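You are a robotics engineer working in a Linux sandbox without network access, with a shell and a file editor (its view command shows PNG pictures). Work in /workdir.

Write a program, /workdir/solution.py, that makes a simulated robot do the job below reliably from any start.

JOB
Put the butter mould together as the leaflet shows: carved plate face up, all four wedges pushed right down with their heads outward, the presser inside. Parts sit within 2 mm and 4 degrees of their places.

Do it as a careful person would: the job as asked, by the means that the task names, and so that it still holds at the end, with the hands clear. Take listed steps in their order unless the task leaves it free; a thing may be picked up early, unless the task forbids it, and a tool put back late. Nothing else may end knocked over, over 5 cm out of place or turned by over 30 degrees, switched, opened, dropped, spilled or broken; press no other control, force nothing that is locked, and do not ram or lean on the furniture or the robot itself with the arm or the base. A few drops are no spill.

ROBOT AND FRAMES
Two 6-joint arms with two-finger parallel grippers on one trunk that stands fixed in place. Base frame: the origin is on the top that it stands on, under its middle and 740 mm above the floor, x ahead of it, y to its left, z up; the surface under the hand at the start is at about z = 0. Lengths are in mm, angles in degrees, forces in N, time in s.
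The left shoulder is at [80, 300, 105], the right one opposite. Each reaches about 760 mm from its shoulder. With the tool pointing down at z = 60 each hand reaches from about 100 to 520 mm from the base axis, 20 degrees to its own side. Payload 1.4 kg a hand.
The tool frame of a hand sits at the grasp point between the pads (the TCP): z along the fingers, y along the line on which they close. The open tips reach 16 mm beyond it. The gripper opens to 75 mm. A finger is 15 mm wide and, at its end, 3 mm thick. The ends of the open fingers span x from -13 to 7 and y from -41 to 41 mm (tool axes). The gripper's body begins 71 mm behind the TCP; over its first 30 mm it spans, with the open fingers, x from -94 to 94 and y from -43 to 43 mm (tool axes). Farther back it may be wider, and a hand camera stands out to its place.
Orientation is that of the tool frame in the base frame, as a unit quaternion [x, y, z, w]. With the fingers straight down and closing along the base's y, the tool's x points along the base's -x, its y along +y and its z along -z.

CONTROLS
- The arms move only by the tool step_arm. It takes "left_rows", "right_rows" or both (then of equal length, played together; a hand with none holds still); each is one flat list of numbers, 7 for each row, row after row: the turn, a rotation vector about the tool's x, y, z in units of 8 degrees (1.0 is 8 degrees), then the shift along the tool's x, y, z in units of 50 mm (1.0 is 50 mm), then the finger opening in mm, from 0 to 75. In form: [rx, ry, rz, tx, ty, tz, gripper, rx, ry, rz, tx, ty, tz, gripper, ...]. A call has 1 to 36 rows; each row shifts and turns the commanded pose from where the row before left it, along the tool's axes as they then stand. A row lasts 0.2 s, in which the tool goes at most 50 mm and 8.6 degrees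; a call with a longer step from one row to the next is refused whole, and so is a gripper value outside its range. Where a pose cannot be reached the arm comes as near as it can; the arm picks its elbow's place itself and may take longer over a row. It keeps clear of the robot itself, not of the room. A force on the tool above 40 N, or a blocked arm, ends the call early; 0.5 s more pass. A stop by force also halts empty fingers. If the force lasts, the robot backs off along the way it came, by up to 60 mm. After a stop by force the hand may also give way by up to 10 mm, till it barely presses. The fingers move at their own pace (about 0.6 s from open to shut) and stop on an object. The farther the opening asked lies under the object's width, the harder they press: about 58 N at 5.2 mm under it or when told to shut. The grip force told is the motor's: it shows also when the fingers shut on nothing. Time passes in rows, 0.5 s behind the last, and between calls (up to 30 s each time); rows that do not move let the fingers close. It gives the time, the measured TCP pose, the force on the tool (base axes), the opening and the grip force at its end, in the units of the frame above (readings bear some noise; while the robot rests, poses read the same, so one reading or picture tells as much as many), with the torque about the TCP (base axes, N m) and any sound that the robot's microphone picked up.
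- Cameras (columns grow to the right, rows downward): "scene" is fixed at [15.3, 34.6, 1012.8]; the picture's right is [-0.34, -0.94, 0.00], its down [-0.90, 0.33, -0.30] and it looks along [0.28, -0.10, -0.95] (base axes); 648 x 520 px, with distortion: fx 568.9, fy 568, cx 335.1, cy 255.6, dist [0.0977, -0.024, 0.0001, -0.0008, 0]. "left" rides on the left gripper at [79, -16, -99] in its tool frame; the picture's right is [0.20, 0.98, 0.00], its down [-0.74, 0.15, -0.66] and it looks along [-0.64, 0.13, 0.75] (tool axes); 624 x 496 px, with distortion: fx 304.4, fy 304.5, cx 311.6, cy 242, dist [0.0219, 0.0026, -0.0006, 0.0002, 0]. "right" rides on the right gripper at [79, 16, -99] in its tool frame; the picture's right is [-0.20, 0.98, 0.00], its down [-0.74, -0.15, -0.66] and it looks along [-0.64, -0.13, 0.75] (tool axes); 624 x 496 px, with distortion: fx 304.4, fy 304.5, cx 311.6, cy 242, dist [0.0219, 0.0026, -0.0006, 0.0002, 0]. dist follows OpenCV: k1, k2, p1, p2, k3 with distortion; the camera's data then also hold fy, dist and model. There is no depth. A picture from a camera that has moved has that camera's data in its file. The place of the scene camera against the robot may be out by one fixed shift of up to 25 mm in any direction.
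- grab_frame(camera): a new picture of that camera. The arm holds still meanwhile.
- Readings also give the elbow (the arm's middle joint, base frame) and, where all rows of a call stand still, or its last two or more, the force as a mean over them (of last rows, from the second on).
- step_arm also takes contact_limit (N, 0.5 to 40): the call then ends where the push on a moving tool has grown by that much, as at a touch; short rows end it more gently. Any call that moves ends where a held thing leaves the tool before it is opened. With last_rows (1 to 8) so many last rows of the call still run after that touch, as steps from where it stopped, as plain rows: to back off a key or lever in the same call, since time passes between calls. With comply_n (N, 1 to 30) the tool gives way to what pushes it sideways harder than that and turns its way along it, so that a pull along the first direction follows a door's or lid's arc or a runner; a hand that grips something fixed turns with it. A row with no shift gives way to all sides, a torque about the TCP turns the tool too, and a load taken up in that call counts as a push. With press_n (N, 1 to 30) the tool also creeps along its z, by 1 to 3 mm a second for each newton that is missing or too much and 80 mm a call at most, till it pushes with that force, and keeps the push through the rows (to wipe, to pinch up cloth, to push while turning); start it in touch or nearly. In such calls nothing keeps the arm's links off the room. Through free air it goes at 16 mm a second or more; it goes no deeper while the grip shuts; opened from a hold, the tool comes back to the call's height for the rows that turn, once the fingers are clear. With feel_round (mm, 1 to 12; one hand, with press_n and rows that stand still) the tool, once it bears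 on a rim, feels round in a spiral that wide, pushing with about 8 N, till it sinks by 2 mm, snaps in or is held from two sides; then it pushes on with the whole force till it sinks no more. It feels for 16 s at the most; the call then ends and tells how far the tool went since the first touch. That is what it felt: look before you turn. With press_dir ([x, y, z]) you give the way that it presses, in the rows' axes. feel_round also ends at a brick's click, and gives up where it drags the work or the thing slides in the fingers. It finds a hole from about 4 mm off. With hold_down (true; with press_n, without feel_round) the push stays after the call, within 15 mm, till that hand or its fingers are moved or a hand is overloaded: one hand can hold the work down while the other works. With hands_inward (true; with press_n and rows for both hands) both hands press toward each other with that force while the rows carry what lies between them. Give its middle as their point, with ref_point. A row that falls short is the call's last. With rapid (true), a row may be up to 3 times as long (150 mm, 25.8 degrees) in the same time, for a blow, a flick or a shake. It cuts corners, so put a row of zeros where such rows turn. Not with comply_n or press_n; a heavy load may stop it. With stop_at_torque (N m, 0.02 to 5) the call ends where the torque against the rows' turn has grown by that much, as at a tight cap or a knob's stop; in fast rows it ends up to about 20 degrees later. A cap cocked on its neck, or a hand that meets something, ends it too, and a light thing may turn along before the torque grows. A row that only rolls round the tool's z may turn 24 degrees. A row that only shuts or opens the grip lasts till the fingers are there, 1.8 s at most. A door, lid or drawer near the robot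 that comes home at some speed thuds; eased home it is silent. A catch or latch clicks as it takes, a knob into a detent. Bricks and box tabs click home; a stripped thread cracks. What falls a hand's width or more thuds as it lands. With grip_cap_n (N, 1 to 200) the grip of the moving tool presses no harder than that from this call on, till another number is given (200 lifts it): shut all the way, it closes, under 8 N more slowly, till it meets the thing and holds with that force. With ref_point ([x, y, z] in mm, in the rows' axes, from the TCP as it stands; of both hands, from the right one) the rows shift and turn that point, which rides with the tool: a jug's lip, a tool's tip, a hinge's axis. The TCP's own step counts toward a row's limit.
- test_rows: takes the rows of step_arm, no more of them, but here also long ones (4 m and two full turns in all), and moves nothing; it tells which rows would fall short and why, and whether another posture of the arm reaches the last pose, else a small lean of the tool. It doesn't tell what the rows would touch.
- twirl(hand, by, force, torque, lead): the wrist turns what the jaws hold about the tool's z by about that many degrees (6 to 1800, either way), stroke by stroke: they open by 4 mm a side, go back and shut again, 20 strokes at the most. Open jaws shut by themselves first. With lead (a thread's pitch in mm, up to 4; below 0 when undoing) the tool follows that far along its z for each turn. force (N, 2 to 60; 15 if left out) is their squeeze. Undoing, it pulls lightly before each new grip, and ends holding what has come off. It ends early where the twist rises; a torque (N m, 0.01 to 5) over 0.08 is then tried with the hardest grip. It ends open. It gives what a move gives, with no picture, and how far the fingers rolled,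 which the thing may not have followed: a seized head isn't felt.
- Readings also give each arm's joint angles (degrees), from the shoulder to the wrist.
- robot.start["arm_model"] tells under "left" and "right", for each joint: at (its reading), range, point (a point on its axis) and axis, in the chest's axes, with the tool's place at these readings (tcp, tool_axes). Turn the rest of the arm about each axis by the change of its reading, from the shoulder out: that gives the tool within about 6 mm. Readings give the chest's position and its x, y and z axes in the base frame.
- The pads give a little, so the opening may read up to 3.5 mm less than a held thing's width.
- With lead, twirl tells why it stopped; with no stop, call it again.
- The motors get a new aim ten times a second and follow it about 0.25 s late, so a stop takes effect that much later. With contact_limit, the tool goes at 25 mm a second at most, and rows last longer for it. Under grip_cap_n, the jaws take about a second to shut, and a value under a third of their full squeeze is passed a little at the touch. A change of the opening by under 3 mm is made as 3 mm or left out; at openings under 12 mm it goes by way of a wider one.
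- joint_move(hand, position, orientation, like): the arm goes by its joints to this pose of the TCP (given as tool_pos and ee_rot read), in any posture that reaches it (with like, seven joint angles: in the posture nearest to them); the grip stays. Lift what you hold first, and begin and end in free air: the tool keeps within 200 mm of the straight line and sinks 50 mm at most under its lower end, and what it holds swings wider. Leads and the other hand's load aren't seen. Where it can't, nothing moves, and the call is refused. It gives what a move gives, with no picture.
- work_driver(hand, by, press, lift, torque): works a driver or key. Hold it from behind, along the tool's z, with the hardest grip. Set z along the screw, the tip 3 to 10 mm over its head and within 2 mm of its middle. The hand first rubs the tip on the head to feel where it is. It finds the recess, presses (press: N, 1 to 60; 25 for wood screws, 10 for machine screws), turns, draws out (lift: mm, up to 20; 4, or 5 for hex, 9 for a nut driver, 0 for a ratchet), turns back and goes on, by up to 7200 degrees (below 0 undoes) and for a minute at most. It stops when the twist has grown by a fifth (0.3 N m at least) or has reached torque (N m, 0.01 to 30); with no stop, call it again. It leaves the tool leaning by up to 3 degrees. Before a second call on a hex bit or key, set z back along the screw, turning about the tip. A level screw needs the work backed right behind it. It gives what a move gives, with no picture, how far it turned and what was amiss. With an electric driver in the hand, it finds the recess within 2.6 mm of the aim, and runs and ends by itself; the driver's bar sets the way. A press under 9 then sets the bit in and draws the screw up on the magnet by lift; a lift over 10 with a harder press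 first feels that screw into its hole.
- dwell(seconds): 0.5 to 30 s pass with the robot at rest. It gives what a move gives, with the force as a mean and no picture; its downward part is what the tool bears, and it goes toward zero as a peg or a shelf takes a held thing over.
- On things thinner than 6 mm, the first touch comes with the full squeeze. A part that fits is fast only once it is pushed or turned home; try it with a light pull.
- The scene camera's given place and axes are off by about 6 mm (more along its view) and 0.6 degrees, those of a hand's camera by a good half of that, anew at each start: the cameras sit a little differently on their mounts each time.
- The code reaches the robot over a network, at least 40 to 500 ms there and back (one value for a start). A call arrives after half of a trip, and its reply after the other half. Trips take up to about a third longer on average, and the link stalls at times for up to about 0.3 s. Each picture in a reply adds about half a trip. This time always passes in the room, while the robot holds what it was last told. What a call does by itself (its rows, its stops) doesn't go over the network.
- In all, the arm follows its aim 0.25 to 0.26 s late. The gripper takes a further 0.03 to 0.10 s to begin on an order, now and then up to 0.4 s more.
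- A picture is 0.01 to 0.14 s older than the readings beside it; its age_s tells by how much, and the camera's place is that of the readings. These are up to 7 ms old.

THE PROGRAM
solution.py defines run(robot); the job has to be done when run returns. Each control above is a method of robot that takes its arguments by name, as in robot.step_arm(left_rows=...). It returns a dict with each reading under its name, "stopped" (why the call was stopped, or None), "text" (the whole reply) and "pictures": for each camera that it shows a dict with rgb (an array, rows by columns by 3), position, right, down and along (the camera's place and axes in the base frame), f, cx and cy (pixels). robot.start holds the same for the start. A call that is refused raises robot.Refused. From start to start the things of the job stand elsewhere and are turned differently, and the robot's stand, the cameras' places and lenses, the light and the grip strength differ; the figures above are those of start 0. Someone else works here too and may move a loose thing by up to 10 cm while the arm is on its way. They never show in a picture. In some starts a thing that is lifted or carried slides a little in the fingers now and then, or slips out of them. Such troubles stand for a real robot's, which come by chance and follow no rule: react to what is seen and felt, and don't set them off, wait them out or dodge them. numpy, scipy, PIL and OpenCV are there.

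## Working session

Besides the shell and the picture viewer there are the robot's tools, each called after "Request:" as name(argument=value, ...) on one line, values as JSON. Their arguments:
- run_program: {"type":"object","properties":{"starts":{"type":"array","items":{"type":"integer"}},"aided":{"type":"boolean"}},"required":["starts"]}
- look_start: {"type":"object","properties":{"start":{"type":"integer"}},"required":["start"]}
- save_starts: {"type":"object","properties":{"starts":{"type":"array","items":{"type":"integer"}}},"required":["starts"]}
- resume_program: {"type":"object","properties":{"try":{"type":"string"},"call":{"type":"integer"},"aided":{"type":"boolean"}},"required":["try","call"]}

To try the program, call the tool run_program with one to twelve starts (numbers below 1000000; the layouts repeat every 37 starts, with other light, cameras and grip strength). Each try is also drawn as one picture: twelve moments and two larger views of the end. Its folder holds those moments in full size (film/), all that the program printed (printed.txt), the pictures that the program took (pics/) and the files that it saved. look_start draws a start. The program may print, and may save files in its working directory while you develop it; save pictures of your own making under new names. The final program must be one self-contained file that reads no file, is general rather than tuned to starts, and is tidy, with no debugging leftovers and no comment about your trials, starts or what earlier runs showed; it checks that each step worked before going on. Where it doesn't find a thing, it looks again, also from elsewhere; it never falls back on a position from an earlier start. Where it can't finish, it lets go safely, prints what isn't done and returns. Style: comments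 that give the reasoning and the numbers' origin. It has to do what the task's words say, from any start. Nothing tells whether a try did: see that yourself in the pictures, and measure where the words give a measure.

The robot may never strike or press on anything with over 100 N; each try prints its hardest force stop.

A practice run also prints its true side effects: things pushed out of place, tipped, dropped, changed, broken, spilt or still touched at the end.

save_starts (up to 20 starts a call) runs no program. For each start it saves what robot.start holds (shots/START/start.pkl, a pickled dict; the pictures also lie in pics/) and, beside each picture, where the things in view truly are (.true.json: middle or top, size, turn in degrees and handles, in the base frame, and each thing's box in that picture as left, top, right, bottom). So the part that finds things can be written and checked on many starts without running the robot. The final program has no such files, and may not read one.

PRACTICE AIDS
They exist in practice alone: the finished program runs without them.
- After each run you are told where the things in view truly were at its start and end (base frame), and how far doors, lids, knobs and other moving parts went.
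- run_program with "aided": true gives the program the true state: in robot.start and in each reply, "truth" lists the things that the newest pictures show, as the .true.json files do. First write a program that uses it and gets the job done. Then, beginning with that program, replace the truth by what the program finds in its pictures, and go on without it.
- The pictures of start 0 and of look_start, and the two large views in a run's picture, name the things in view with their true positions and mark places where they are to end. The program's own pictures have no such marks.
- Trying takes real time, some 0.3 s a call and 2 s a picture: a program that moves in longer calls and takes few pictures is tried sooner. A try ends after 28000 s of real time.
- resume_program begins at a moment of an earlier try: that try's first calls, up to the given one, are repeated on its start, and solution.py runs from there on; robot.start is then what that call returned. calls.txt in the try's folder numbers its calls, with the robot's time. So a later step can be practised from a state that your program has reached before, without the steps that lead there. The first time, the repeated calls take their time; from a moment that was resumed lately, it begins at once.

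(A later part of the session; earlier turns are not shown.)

```bash
cd /workdir; ls; ls dev dev/src; wc -l dev/*.py dev/src/*.py; cat dev/src/10_geometry.py dev/src/20_kinematics.py
```

```text
dev
pics
runs
shots
solution.py
start0
v
dev:
ba.pkl
ba_parts.py
base.py
crop.py
dry.py
explib.py
fingerpar.py
layouts.pkl
mont.py
params.py
show_ba.py
src

dev/src:
10_geometry.py
20_kinematics.py
30_vision.py
   30 dev/ba_parts.py
   70 dev/base.py
   13 dev/crop.py
    9 dev/dry.py
   85 dev/explib.py
    9 dev/fingerpar.py
   14 dev/mont.py
   29 dev/params.py
    4 dev/show_ba.py
  168 dev/src/10_geometry.py
   49 dev/src/20_kinematics.py
  213 dev/src/30_vision.py
  693 total
import itertools

import cv2
import numpy as np
from scipy.spatial import ConvexHull
from scipy.spatial.transform import Rotation

# ---------------------------------------------------------------------------
# Poses: 4 x 4 matrices; lengths in mm, angles in degrees
# ---------------------------------------------------------------------------


def shift(x=0.0, y=0.0, z=0.0):
    T = np.eye(4)
    T[:3, 3] = x, y, z
    return T


def turn(axis, angle):
    """A turn about the x, y or z axis (axis 0, 1 or 2)."""
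    c, s = np.cos(np.radians(angle)), np.sin(np.radians(angle))
    i, j = (axis + 1) % 3, (axis + 2) % 3
    T = np.eye(4)
    T[i, i], T[i, j], T[j, i], T[j, j] = c, -s, s, c
    return T


def rx(angle):
    return turn(0, angle)


def ry(angle):
    return turn(1, angle)


def rz(angle):
    return turn(2, angle)


def inv(T):
    out = np.eye(4)
    out[:3, :3] = T[:3, :3].T
    out[:3, 3] = -T[:3, :3].T @ T[:3, 3]
    return out


def apply(T, points):
    return np.asarray(points, float) @ T[:3, :3].T + T[:3, 3]


def pose_of(vector):
    """The pose for [shift x, y, z, rotation vector x, y, z]."""
    T = shift(*vector[:3])
    T[:3, :3] = cv2.Rodrigues(np.radians(np.array(vector[3:], float)))[0]
    return T


def vector_of(T):
    return np.r_[T[:3, 3], Rotation.from_matrix(T[:3, :3]).as_rotvec(degrees=True)]


def yaw_of(T):
    return np.degrees(np.arctan2(T[1, 0], T[0, 0]))


def norm(v):
    return float(np.linalg.norm(v))


def unit(v):
    return v / (np.linalg.norm(v, axis=-1, keepdims=True) + 1e-12)


# ---------------------------------------------------------------------------
# Solids: unions of convex pieces, with sample points along their edges
# ---------------------------------------------------------------------------


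def box(x0, x1, y0, y1, z0, z1):
    return np.array(list(itertools.product((x0, x1), (y0, y1), (z0, z1))), float)


def prism(outline_xz, y0, y1):
    return np.array([(x, y, z) for x, z in outline_xz for y in (y0, y1)], float)


def lathe(profile_rz, x=0.0, sides=20):
    angles = np.arange(sides) * 2 * np.pi / sides
    return np.array([(x + r * np.cos(a), r * np.sin(a), z) for r, z in profile_rz for a in angles])


class Solid:
    """A shape that can be drawn into a picture and tested for collisions.

    marks are lines drawn on a face that looks up, such as the rim of a hole.
    """

    def __init__(self, pieces, marks=(), step=3.0, edges=True):
        self.pieces = pieces
        self.corners = np.vstack(pieces)
        self.middle = (self.corners.min(0) + self.corners.max(0)) / 2
        self.radius = np.linalg.norm(self.corners - self.middle, axis=1).max()
        hulls = [ConvexHull(piece) for piece in pieces]
        self.planes = [np.unique(hull.equations.round(5), axis=0) for hull in hulls]
        if edges:
            self._sample_edges(hulls, marks, step)

    def depth(self, points):
        """Distance from the surface (a lower bound near corners); negative inside."""
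        return np.min([(points @ p[:, :3].T + p[:, 3]).max(-1) for p in self.planes], axis=0)

    def first_hit(self, eye, rays, grow=0.0):
        """The least t > 0 at which eye + t * ray enters the solid, else infinity."""
        first = np.full(len(rays), np.inf)
        along = rays @ (self.middle - eye)
        reach = (self.middle - eye) @ (self.middle - eye) - (self.radius + 2 * grow + 1) ** 2
        near = np.flatnonzero(along * np.abs(along) >= reach * (rays * rays).sum(1)) if reach > 0 \
            else np.arange(len(rays))
        if len(near):
            for planes in self.planes:
                rate = planes[:, :3] @ rays[near].T
                rate[np.abs(rate) < 1e-9] = 1e-9
                t = (grow - planes[:, :3] @ eye - planes[:, 3])[:, None] / rate
                enter = np.where(rate < 0, t, 0).max(0)
                leave = np.where(rate > 0, t, np.inf).min(0)
                first[near] = np.minimum(first[near], np.where(enter < leave, enter, np.inf))
        return first

    def _sample_edges(self, hulls, marks, step):
        ends, share, offset = [], [], 0
        for piece, hull in zip(self.pieces, hulls):
            for i, neighbours in enumerate(hull.neighbors):
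                for k, j in enumerate(neighbours):
                    if j > i and hull.equations[i, :3] @ hull.equations[j, :3] < 0.9999:
                        a, b = np.delete(hull.simplices[i], k)
                        count = max(1, round(norm(piece[a] - piece[b]) / step))
                        ends += [(offset + a, offset + b)] * count
                        share += list((np.arange(count) + 0.5) / count)
            offset += len(piece)
        ends, share = np.array(ends), np.array(share)[:, None]
        a, b = self.corners[ends[:, 0]], self.corners[ends[:, 1]]
        points, tangents = a + (b - a) * share, unit(b - a)
        # A small ring round each point shows the faces that meet there in the
        # whole solid; where pieces merely join, half of the ring is inside.
        u = unit(np.cross(tangents, [0.3, 0.5, 0.81]))
        v = np.cross(tangents, u)

        def spoke(angle):
            return np.cos(angle)[..., None] * u + np.sin(angle)[..., None] * v

        count = 120
        inside = np.array([self.depth(points + 0.1 * spoke(np.array(k * 2 * np.pi / count))) < 1e-3
                           for k in range(count)])
        begins, stops = inside & ~np.roll(inside, 1, 0), ~inside & np.roll(inside, 1, 0)
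        bend = 180 - inside.sum(0) * 360 / count
        keep = (begins.sum(0) == 1) & (np.abs(bend) > 5)
        _, first = np.unique(points.round(1), axis=0, return_index=True)
        keep &= np.isin(np.arange(len(points)), first)
        face_a = spoke((begins.argmax(0) - 0.5) * 2 * np.pi / count - np.pi / 2)
        face_b = spoke((stops.argmax(0) - 0.5) * 2 * np.pi / count + np.pi / 2)
        self.source = ends[keep], share[keep]
        columns = [points[keep], tangents[keep], face_a[keep], face_b[keep], bend[keep]]
        for line in marks:
            line = np.array(line, float)
            up = np.tile([0.0, 0.0, 1.0], (len(line) - 1, 1))
            more = [(line[1:] + line[:-1]) / 2, unit(line[1:] - line[:-1]), up, up, np.full(len(up), -90.0)]
            columns = [np.concatenate(pair) for pair in zip(columns, more)]
        self.points, self.tangents, self.face_a, self.face_b, self.bend = columns

# ---------------------------------------------------------------------------
# The arms' kinematics (lengths as robot.start["arm_model"] gives them)
# ---------------------------------------------------------------------------

DOWN = np.diag([-1.0, 1.0, -1.0, 1.0])  # the tool with its fingers straight down
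UPPER_ARM, FOREARM, WRIST = 264.0, (245.0, 0.0, 60.0), 74.0
WRIST_TO_TCP = (-44.0, 0.0, -166.25)
# Base turn, shoulder, elbow, wrist pitch, wrist swing, roll.
LOWEST = np.array([-148.0, -88.0, 2.0, -88.0, -88.0, -118.0])
HIGHEST = np.array([148.0, 118.0, 175.0, 88.0, 88.0, 118.0])
SIGN = {"left": 1, "right": -1}


def foot_of(side):
    return np.array([60.0, 300.0 * SIGN[side], 105.0])


def links(side, q):
    """The frames of shoulder, elbow, wrist pitch, wrist and tool."""
    shoulder = shift(*foot_of(side)) @ rz(q[0]) @ shift(20) @ ry(q[1])
    elbow = shoulder @ shift(0, 0, UPPER_ARM) @ ry(q[2] - 90)
    pitch = elbow @ shift(*FOREARM) @ ry(q[3] - 90)
    wrist = pitch @ shift(0, 0, -WRIST) @ rx(q[4]) @ rz(q[5])
    return shoulder, elbow, pitch, wrist, wrist @ shift(*WRIST_TO_TCP) @ DOWN


def forward(side, q):
    return links(side, q)[-1]


def inverse(side, tools):
    """Joint angles for one or many tool poses, and how far (degrees) they stay from any limit."""
    axes = tools[..., :3, :3] @ DOWN[:3, :3]
    x, y, z = np.moveaxis(tools[..., :3, 3] - axes @ WRIST_TO_TCP - foot_of(side), -1, 0)
    base = np.arctan2(y, x)
    c, s = np.cos(base)[..., None], np.sin(base)[..., None]
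    ahead, across = c * axes[..., 0, :] + s * axes[..., 1, :], c * axes[..., 1, :] - s * axes[..., 0, :]
    pitch = np.arctan2(ahead[..., 2], axes[..., 2, 2])
    swing, roll = np.arcsin(np.clip(-across[..., 2], -1, 1)), np.arctan2(across[..., 0], across[..., 1])
    out, up = np.hypot(x, y) - 20 + WRIST * np.sin(pitch), z + WRIST * np.cos(pitch)
    span, forearm = np.hypot(out, up), np.hypot(FOREARM[0], FOREARM[2])
    bend = np.arccos(np.clip((span ** 2 - UPPER_ARM ** 2 - forearm ** 2) / (2 * UPPER_ARM * forearm), -1, 1))
    shoulder = np.arctan2(out, up) - np.arctan2(forearm * np.sin(bend), UPPER_ARM + forearm * np.cos(bend))
    elbow = bend + np.arctan2(FOREARM[2], FOREARM[0])
    q = np.degrees(np.stack([base, shoulder, elbow, pitch + np.pi - shoulder - elbow, swing, roll], -1))
    # Toward the stretched arm, 3 mm of reach count as a degree.
    room = np.minimum(np.minimum(q - LOWEST, HIGHEST - q).min(-1), (UPPER_ARM + forearm - 2 - span) / 3)
    return q, room
```

```bash
cd /workdir; cat dev/src/30_vision.py; cat dev/base.py; cat dev/params.py; cat dev/fingerpar.py
```

```text
# ---------------------------------------------------------------------------
# Seeing: the edges of known shapes are fitted to the edges in a picture
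# ---------------------------------------------------------------------------


class View:
    """One picture with its lens, and the pose that the robot gives for it."""

    def __init__(self, picture):
        self.rgb = np.asarray(picture["rgb"]).astype(np.float32)
        self.height, self.width = self.rgb.shape[:2]
        self.focal = np.array([picture["f"], picture.get("fy", picture["f"])], float)
        self.centre = np.array([picture["cx"], picture["cy"]], float)
        self.dist = np.array(picture.get("dist", np.zeros(5)), float)
        self.given = shift(*picture["position"])
        axes = np.array([picture["right"], picture["down"], picture["along"]], float).T
        self.given[:3, :3] = Rotation.from_matrix(axes).as_matrix()
        # Red against blue tells wood (about 0.35) from the grey top and the
        # black fingers (about 0), in sun and in shade alike.
        soft = cv2.GaussianBlur(self.rgb, (0, 0), 0.8)
        self.warmth = (soft[..., 0] - soft[..., 2]) / (soft[..., 0] + soft[..., 2] + 12)
        self.layers = np.dstack([self.rgb, self.warmth])

    def project(self, points):
        x, y = (points[..., :2] / np.maximum(points[..., 2:], 1.0)).T
        r2 = np.minimum(x * x + y * y, 4.0)
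        k1, k2, p1, p2, k3 = self.dist
        radial = 1 + r2 * (k1 + r2 * (k2 + r2 * k3))
        u = x * radial + 2 * p1 * x * y + p2 * (r2 + 2 * x * x)
        v = y * radial + 2 * p2 * x * y + p1 * (r2 + 2 * y * y)
        return np.array([u, v]).T * self.focal + self.centre

    def rays(self, pixels):
        plain = ((np.asarray(pixels, float) - self.centre) / self.focal).reshape(-1, 1, 2)
        return np.c_[cv2.undistortPoints(plain, np.eye(3), self.dist)[:, 0], np.ones(len(plain))]

    def shows(self, pixels, border=3):
        return np.all((pixels >= border) & (pixels <= [self.width - 1 - border, self.height - 1 - border]), -1)


def sample(image, pixels):
    pixels = pixels.astype(np.float32)
    return cv2.remap(image, pixels[..., 0], pixels[..., 1], cv2.INTER_LINEAR, borderMode=cv2.BORDER_REPLICATE)


class Item:
    """A solid as it takes part in a fit: wooden or not, fitted or only hiding others."""

    def __init__(self, solid, fitted=True, wooden=True, grow=0.0, weight=1.0):
        self.solid, self.fitted, self.wooden, self.grow, self.weight = solid, fitted, wooden, grow, weight


class Edges:
    """The points of the items' edges that a camera sees, for poses in the camera's frame."""

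    def __init__(self, view, items, poses, spacing):
        owner, index, points, tangents, outward = [], [], [], [], []
        for k, (item, T) in enumerate(zip(items, poses)):
            if not item.fitted:
                continue
            solid = item.solid
            sight = unit(inv(T)[:3, 3] - solid.points)
            a, b = (solid.face_a * sight).sum(1), (solid.face_b * sight).sum(1)
            rim = (a * b < 0) & (solid.bend > 0)
            # Gentle bends show as an outline only, and so does all of a black finger.
            crease = (np.minimum(a, b) > 0) & (np.abs(solid.bend) > 35) & item.wooden
            P = apply(T, solid.points)
            chosen = np.flatnonzero((rim | crease) & (P[:, 2] > 30) & view.shows(view.project(P)))
            owner.append(np.full(len(chosen), k))
            index.append(chosen)
            points.append(P[chosen])
            tangents.append(solid.tangents[chosen] @ T[:3, :3].T)
            outward.append(((solid.face_a + solid.face_b) * rim[:, None])[chosen] @ T[:3, :3].T)
        self.owner, self.index = np.concatenate(owner), np.concatenate(index)
        self.points, tangents, outward = np.vstack(points), np.vstack(tangents), np.vstack(outward)
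        self.pixels = view.project(self.points)
        run = view.project(self.points + tangents) - self.pixels
        self.normals = unit(run)[:, ::-1] * [1, -1]
        side = ((view.project(self.points + 0.1 * outward) - self.pixels) * self.normals).sum(1)
        self.normals[side < 0] *= -1
        self.rim = np.abs(outward).sum(1) > 0
        self.foreshortened = np.linalg.norm(run, axis=1) * self.points[:, 2] / view.focal[0] < 0.2
        self.bare = np.zeros(len(self.owner), bool)
        if not len(self.owner):
            return
        # One point for each cell of the picture, so that far things count no more than they show.
        cell = np.c_[self.pixels // spacing, self.owner, np.abs(self.normals[:, 0]) > 0.7]
        self._keep(np.isin(np.arange(len(cell)), np.unique(cell, axis=0, return_index=True)[1]) & ~self.foreshortened)
        if not len(self.owner):
            return
        seen, covered = np.ones(len(self.owner), bool), np.zeros(len(self.owner), bool)
        beside = view.rays(self.pixels + 2.5 * self.normals)
        for k, (item, T) in enumerate(zip(items, poses)):
            eye = inv(T)[:3, 3]
            hit = item.solid.first_hit(eye, self.points @ T[:3, :3], -0.05 if item.fitted else item.grow)
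            seen &= hit > 1 - 0.5 / self.points[:, 2]
            if item.wooden:
                covered |= np.isfinite(item.solid.first_hit(eye, beside @ T[:3, :3]))
        # Where wood stands against the bare top, the picture must get less warm outward.
        self.bare = self.rim & ~covered & np.array([item.wooden for item in items])[self.owner]
        self._keep(seen)

    def _keep(self, mask):
        for name, column in vars(self).items():
            setattr(self, name, column[mask])

    def strength(self, view, reach):
        """How much of an edge there is (0 to 1), and its gradient, at half pixels along each normal."""
        offsets = np.arange(-reach - 1.5, reach + 1.6, 0.5)
        tangents = self.normals[:, ::-1] * [1, -1]
        line = self.pixels[:, None] + offsets[:, None] * self.normals[:, None]
        profile = sum(sample(view.layers, line + t * tangents[:, None]) for t in (-2, -1, 0, 1, 2)) / 5
        inner, outer = profile[:, :-6] + profile[:, 1:-5] + profile[:, 2:-4], \
            profile[:, 6:] + profile[:, 5:-1] + profile[:, 4:-2]
        step = (inner - outer) / 3
        near = profile[:, 1:-5] + 2 * profile[:, 2:-4] - 2 * profile[:, 4:-2] - profile[:, 5:-1]
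        gradient = np.linalg.norm(near[..., :3], axis=-1)
        contrast = np.linalg.norm(step[..., :3], axis=-1) / (np.linalg.norm(inner + outer, axis=-1) / 6 + 25)
        any_edge = contrast ** 2 / (contrast ** 2 + 0.08 ** 2)
        wood_edge = np.clip(step[..., 3] / 0.1, 0, 1)
        return np.where(self.bare[:, None], wood_edge, 0.6 * any_edge), gradient


def edge_peaks(strength, gradient, reach):
    """The offsets of the gradient's peaks, to a fraction of a pixel, with their strengths."""
    left, middle, right = gradient[:, :-2], gradient[:, 1:-1], gradient[:, 2:]
    peak = (middle > left) & (middle >= right)
    fraction = np.clip((left - right) / np.minimum(2 * (left - 2 * middle + right), -1e-6), -0.5, 0.5)
    offsets = -reach + 0.5 * (np.arange(1, gradient.shape[1] - 1) + fraction)
    weights = np.where(peak, strength[:, 1:-1], 0)
    best = np.argsort(-weights, axis=1)[:, :max(3, int(reach * 0.6))]
    return np.take_along_axis(offsets, best, 1), np.take_along_axis(weights, best, 1)


class Fit:
    """Fits items to a picture.

    poses_of(x) gives each item's pose in the camera's frame. The unknowns x
    are scaled so that they are expected at 0 give or take 1.
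    """

    # Neighbouring points err alike, so about six of them count as one measurement.
    SHARE = 1 / 6

    def __init__(self, view, items, poses_of, size, start=None):
        self.view, self.items, self.poses_of = view, items, poses_of
        self.x = np.zeros(size) if start is None else np.array(start, float)
        self.information = np.eye(size)
        self.count, self.support = np.zeros(len(items)), np.zeros(len(items))

    def _linearise(self, spacing):
        poses = np.array(self.poses_of(self.x))
        edges = Edges(self.view, self.items, poses, spacing)
        back = np.array([inv(T) for T in poses])
        columns = []
        for delta in np.eye(len(self.x)) * 0.01:
            moves = (np.array(self.poses_of(self.x + delta)) @ back)[edges.owner]
            moved = np.einsum("nij,nj->ni", moves[:, :3, :3], edges.points) + moves[:, :3, 3]
            columns.append(((self.view.project(moved) - edges.pixels) * edges.normals).sum(1) / 0.01)
        return edges, np.array(columns).T, np.array([item.weight for item in self.items])[edges.owner]

    def _descend(self, slopes, offsets, weights, worth, step, widths):
        """Pulls each point toward its nearest strong peaks, with a narrowing tolerance."""
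        for width in widths:
            miss = offsets - (slopes @ step)[:, None]
            pull = weights * np.exp(-0.5 * (miss / width) ** 2)
            total = pull.sum(1)
            trust = worth * self.SHARE * total / (total + 0.25) / width ** 2
            wanted = (pull * miss).sum(1) / (total + 1e-9)
            information = slopes.T @ (trust[:, None] * slopes) + np.eye(len(step))
            step = step + np.linalg.solve(information, slopes.T @ (trust * wanted) - self.x - step)
        score = self.SHARE * worth @ np.log1p(pull.max(1) / 0.15) - 0.5 * norm(self.x + step) ** 2
        return step, score, information, pull.max(1)

    def search(self, spread=1.0, tries=2500):
        """Tries many poses round the present one and takes the best."""
        edges, slopes, worth = self._linearise(7)
        if len(slopes) < 8:
            return self
        reach = int(np.clip(2.2 * spread * np.percentile(np.linalg.norm(slopes, axis=1), 85), 5, 60))
        width = max(1.2, reach / 10)
        strength, gradient = edges.strength(self.view, reach)
        offsets, weights = edge_peaks(strength, gradient, reach)
        grid = np.arange(-reach - 1, reach + 2)
        table = np.log1p((weights[..., None] * np.exp(-0.5 * ((offsets[..., None] - grid) / width) ** 2)).max(1) / 0.15)
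        table[:, [0, -1]] = 0
        random = np.random.default_rng(0)
        steps = spread * random.standard_normal((tries, len(self.x))) * random.uniform(0.3, 1.2, (tries, 1))
        steps[0] = 0
        cells = np.clip(np.rint(steps @ slopes.T).astype(int) + reach + 1, 0, len(grid) - 1)
        scores = table[np.arange(len(slopes)), cells] @ worth
        widths = np.geomspace(1.5 * width, 1.0, 10)
        found = [self._descend(slopes, offsets, weights, worth, steps[k], widths)
                 for k in [0, *np.argsort(-scores)[:14]]]
        self.x = self.x + max(found, key=lambda result: result[1])[0]
        return self

    def polish(self, rounds=(2.0, 1.0)):
        """Settles on the nearest edges; support is the share of each item's points that found one."""
        for width in rounds:
            edges, slopes, worth = self._linearise(3)
            if len(slopes) < 8:
                return self
            reach = int(2.5 * width + 1.5)
            offsets, weights = edge_peaks(*edges.strength(self.view, reach), reach)
            step, self.score, self.information, match = self._descend(
                slopes, offsets, weights, worth, np.zeros(len(self.x)), np.geomspace(width, width * 0.55, 8))
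            self.x = self.x + step
        self.edges, self.match = edges, match
        self.count = np.bincount(edges.owner, minlength=len(self.items))
        self.support = np.bincount(edges.owner, match > 0.15, len(self.items)) / np.maximum(self.count, 1)
        return self
import pickle,sys,time,glob,json
exec(open('/workdir/dev/src/10_geometry.py').read())
np.set_printoptions(suppress=True,precision=2,linewidth=170)
sys.path.insert(0,'/workdir/dev')
from mont import mont
def truth_pose(t):
    n=t['name'];c=t['centre'];T=shift(c[0],c[1],t['foot_top_z'][0])@rz(t['yaw'])
    k={'mould board':'board','carved plate':'plate','mould side':'side','arched mould end':'end','wedge':'wedge','butter presser':'presser','wedge block':'block','drying rack':'rack','butter mould leaflet':'leaflet'}[n]
    if k=='end': T=T@rz(90)
    if k=='wedge': T=T@shift(-10)
    return k,T
LAY=pickle.load(open('/workdir/dev/layouts.pkl','rb'))
exec(open('/workdir/dev/src/30_vision.py').read())
def overlay(fit,z=2,roi=None,gamma=.75):
    v=fit.view;im=(255*(np.clip(v.rgb[:,:,::-1],0,255)/255.)**gamma).astype(np.uint8)
    im=cv2.resize(im,None,fx=z,fy=z,interpolation=cv2.INTER_CUBIC)
    e=Edges(v,fit.items,fit.poses_of(fit.x),3)
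    if len(e.pixels):
      o,w=edge_peaks(*e.strength(v,3),3);m=(w*np.exp(-.5*(o/.6)**2)).max(1)
      for (u,vv),mm,b in zip((e.pixels+.5)*z-.5,m,e.bare):
        cv2.circle(im,(int(u*8),int(vv*8)),5 if z<3 else 8,((0,255,0) if b else (255,255,0)) if mm>.15 else (0,0,255),-1,cv2.LINE_AA,3)
    if roi=='auto' and len(e.pixels):
        lo=np.maximum(e.pixels.min(0)-10,0).astype(int)*z;hi=(e.pixels.max(0)+10).astype(int)*z;im=im[lo[1]:hi[1],lo[0]:hi[0]]
    elif roi not in(None,'auto'): im=im[roi[1]*z:roi[3]*z,roi[0]*z:roi[2]*z]
    return np.ascontiguousarray(im[::-1,::-1])
def tool_of(read,side):
    T=shift(*read[side+'_tool_pos']);T[:3,:3]=Rotation.from_quat(read[side+'_ee_rot']).as_matrix();return T
MOUNT={'left':pose_of([78.95,-16.35,-98.35,-34.35,-27.94,74.69]),'right':pose_of([78.9,16.35,-99.5,-29.46,-36.26,96.82])}
def ba_step(groups,par,shapes,free,prior=3.,width=1.0):
    """groups: lists of (fit, names of the items' shapes) that share x. One Gauss-Newton step on the shape parameters."""
    base={k:np.vstack(v[0]) for k,v in shapes(par).items()}
    D=[{k:(np.vstack(v[0])-base[k])/.01 for k,v in shapes({**par,n:par[n]+.01}).items()} for n in free]
    H=np.eye(len(free))/prior**2;g=np.zeros(len(free));res=[];back=[]
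    for grp in groups:
      x=grp[0][0].x;Hx=np.eye(len(x));B=np.zeros((len(x),len(free)));gx=-x
      for f,names in grp:
        f.x=x
        e,S,worth=f._linearise(3)
        if len(S)<10: continue
        reach=int(2.5*width+1.5);o,w=edge_peaks(*e.strength(f.view,reach),reach)
        pull=w*np.exp(-.5*(o/width)**2);tot=pull.sum(1);r=(pull*o).sum(1)/(tot+1e-9);tr=worth*f.SHARE*tot/(tot+.25)/width**2
        poses=f.poses_of(f.x);A=np.zeros((len(r),len(free)))
        for k,n in enumerate(names):
            m=(e.owner==k)
            if not m.any() or n not in base: continue
            ends,share=f.items[k].solid.source;m&=e.index<len(ends);ii=e.index[m]
            for j,d in enumerate(D):
                if not d[n].any(): continue
                dp=(d[n][ends[ii,0]]*(1-share[ii])+d[n][ends[ii,1]]*share[ii])@poses[k][:3,:3].T
                A[m,j]=((f.view.project(e.points[m]+.01*dp)-e.pixels[m])*e.normals[m]).sum(1)/.01
        Hx+=S.T@(tr[:,None]*S);B+=S.T@(tr[:,None]*A);gx=gx+S.T@(tr*r);H+=A.T@(tr[:,None]*A);g+=A.T@(tr*r);res+=list(r[tot>.15])
      H-=B.T@np.linalg.solve(Hx,B);g-=B.T@np.linalg.solve(Hx,gx);back.append((Hx,B,gx))
    d=np.linalg.solve(H,g)
    for grp,(Hx,B,gx) in zip(groups,back):
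        x=grp[0][0].x+np.linalg.solve(Hx,gx-B@d)
        for f,_ in grp: f.x=x
    return {**par,**{n:par[n]+x for n,x in zip(free,d)}},np.sqrt(np.diag(np.linalg.inv(H))),np.sqrt(np.mean(np.square(res)))
exec(open('/workdir/dev/fingerpar.py').read())
FP={'z0': 13.99, 'n0': 6.74, 'f0': -4.04, 't0': 2.49, 'z1': -13.2, 'n1': 7.15, 't1': 7.01, 'z2': -43.31, 'n2': 7.32, 't2': 19.38, 'n3': 7.41, 't3': 23.77, 'f3': -60.49, 'zb': 1.2, 'fb': -17.35, 'i0': -0.32, 'i3': 1.72}
FS={k:Solid(*v,step=1.5) for k,v in fshapes(FP).items()}
BODY=Solid([box(-94,12,-70,70,-100,-52)],edges=False)
def mount_of(start,side):
    SIG=np.array([2,2,4,.35,.35,.35]);gap=start[side+'_finger_gap']
    def poses(x):
        T=inv(MOUNT[side]@pose_of(x*SIG));return [T@shift(0,gap/2),T@shift(0,-gap/2),T]
    f=Fit(View(start['pictures'][side]),[Item(FS['fp'],wooden=False),Item(FS['fm'],wooden=False),Item(BODY,False,False)],poses,6).search().polish()
    return MOUNT[side]@pose_of(f.x*SIG)
def hand_items(M,gap):
    T=inv(M);return [Item(FS['fp'],False,False,1.5),Item(FS['fm'],False,False,1.5),Item(BODY,False,False,1)],[T@shift(0,gap/2),T@shift(0,-gap/2),T]
exec(open('/workdir/dev/src/20_kinematics.py').read())
PAR=dict(
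 bh=16.,gl=71.,gi=28.5,go=45.,gz=10.,px=55.,pr=3.5,ph=20.,
 hx=52.,hr=4.,k3=13.,kc=74.,kf=11.,kd=18.,pt=1.,
 sl=70.,t0=28.,t1=52.,tc=3.,tx=106.,s0=83.,s1=98.,sw=4.,tw=7.5,
 e1=60.,m0=21.,m1=47.,mi=28.5,mo=45.,e2=67.,e3=74.,
 wh=40.,wb=12.,wt=8.,wc=5.,wd=5.,
 kh=12.,k0=9.,k1=12.,ka=50.,kb=58.,k2=12.,
 r0=8.,ri=8.,ro=14.,
)
def shapes(p):
    g=type('P',(),p)
    def circle(x,r,z): return [(x+r*np.cos(a),r*np.sin(a),z) for a in np.linspace(0,2*np.pi,13)]
    S={}
    S['board']=[box(-135,135,-62,62,0,g.gz),box(-135,-g.gl,-62,62,g.gz,g.bh),box(g.gl,135,-62,62,g.gz,g.bh),box(-g.gl,g.gl,-g.gi,g.gi,g.gz,g.bh),
        box(-g.gl,g.gl,g.go,62,g.gz,g.bh),box(-g.gl,g.gl,-62,-g.go,g.gz,g.bh)]+[lathe([(g.pr,g.bh),(g.pr,g.ph),(g.pt,24)],s*g.px,12) for s in(-1,1)],()
    S['plate']=[box(-69,69,-28,28,0,11)],[circle(s*g.hx,g.hr,11) for s in(-1,1)]
    P=[box(-g.sl,g.sl,-7.5,7.5,0,70)]
    for s in(-1,1):
        P+=[box(s*g.sl,s*g.s0,-g.tw,g.tw,g.t0,g.t1),box(s*g.s0,s*g.s1,g.sw,g.tw,g.t0,g.t1),box(s*g.s0,s*g.s1,-g.tw,-g.sw,g.t0,g.t1),
            np.vstack([box(s*g.s1,s*g.tx,-g.tw,g.tw,g.t0,g.t1),box(s*109.9,s*110,g.tc-g.tw,g.tw-g.tc,g.t0+g.tc,g.t1-g.tc)[4:]])]
    S['side']=P,()
    arch=[(x,g.e1+(76-g.e1)*f) for x,f in [(-60,0),(-45,(g.e2-g.e1)/(76-g.e1)),(-22,(g.e3-g.e1)/(76-g.e1)),(0,1),(22,(g.e3-g.e1)/(76-g.e1)),(45,(g.e2-g.e1)/(76-g.e1)),(60,0)]]
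    S['end']=[box(-60,60,-7,7,0,g.m0),box(-60,-g.mo,-7,7,g.m0,g.m1),box(g.mo,60,-7,7,g.m0,g.m1),box(-g.mi,g.mi,-7,7,g.m0,g.m1),prism(arch+[(-60,g.m1),(60,g.m1)],-7,7)],()
    S['wedge']=[prism([(0,0),(g.wt,0),(g.wb,g.wh),(0,g.wh)],-3.5,3.5),prism([(0,g.wh),(20,g.wh),(20,74-g.wd),(20-g.wc,74),(0,74)],-3.5,3.5)],()
    S['presser']=[box(-69,69,-28,28,0,g.kh),lathe([(g.kf,g.kh),(g.k0,g.kd)]),lathe([(g.k0,g.kd),(g.k0,g.ka)]),lathe([(g.k0,g.ka),(g.k1,g.kb),(g.k3,g.kc+6),(g.k2,84)])],()
    S['block']=[box(-80,80,-22,22,0,30)],()
    S['rack']=[box(-95,95,-55,55,0,g.r0)]+[box(c+s*g.ri,c+s*g.ro,-55,55,g.r0,20) for c in(-78,-26,26,78) for s in(-1,1)],()
    return S
FIXED=['hx','hr']
FP={'z0': 14.6, 'n0': 6.1, 'f0': -5.0, 't0': 2.7, 'z1': -13.7, 'n1': 7.1, 't1': 6.9, 'z2': -43.3, 'n2': 7.4, 't2': 19.0, 'n3': 7.7, 't3': 23.2, 'f3': -54.0, 'zb': 0.8, 'fb': -17.4,'i0':0.,'i3':1.}
def fshapes(p):
    g=type('P',(),p);z3=-54
    far=lambda z:g.fb+(g.f3-g.fb)*(z-g.zb)/(z3-g.zb)
    lev=lambda z,n,f,t:box(f,n,g.i0+(g.i3-g.i0)*(z-g.z0)/(z3-g.z0),t,z,z)[::2]
    k=(g.zb-g.z0)/(g.z1-g.z0)
    L0=lev(g.z0,g.n0,g.f0,g.t0);Lb=lev(g.zb,g.n0+k*(g.n1-g.n0),g.fb,g.t0+k*(g.t1-g.t0));L1=lev(g.z1,g.n1,far(g.z1),g.t1);L2=lev(g.z2,g.n2,far(g.z2),g.t2);L3=lev(z3,g.n3,g.f3,g.t3)
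    P=[np.vstack(x) for x in((L0,Lb),(Lb,L1),(L1,L2),(L2,L3))]
    return {'fp':(P,()),'fm':([q*[1,-1,1] for q in P],())}
```

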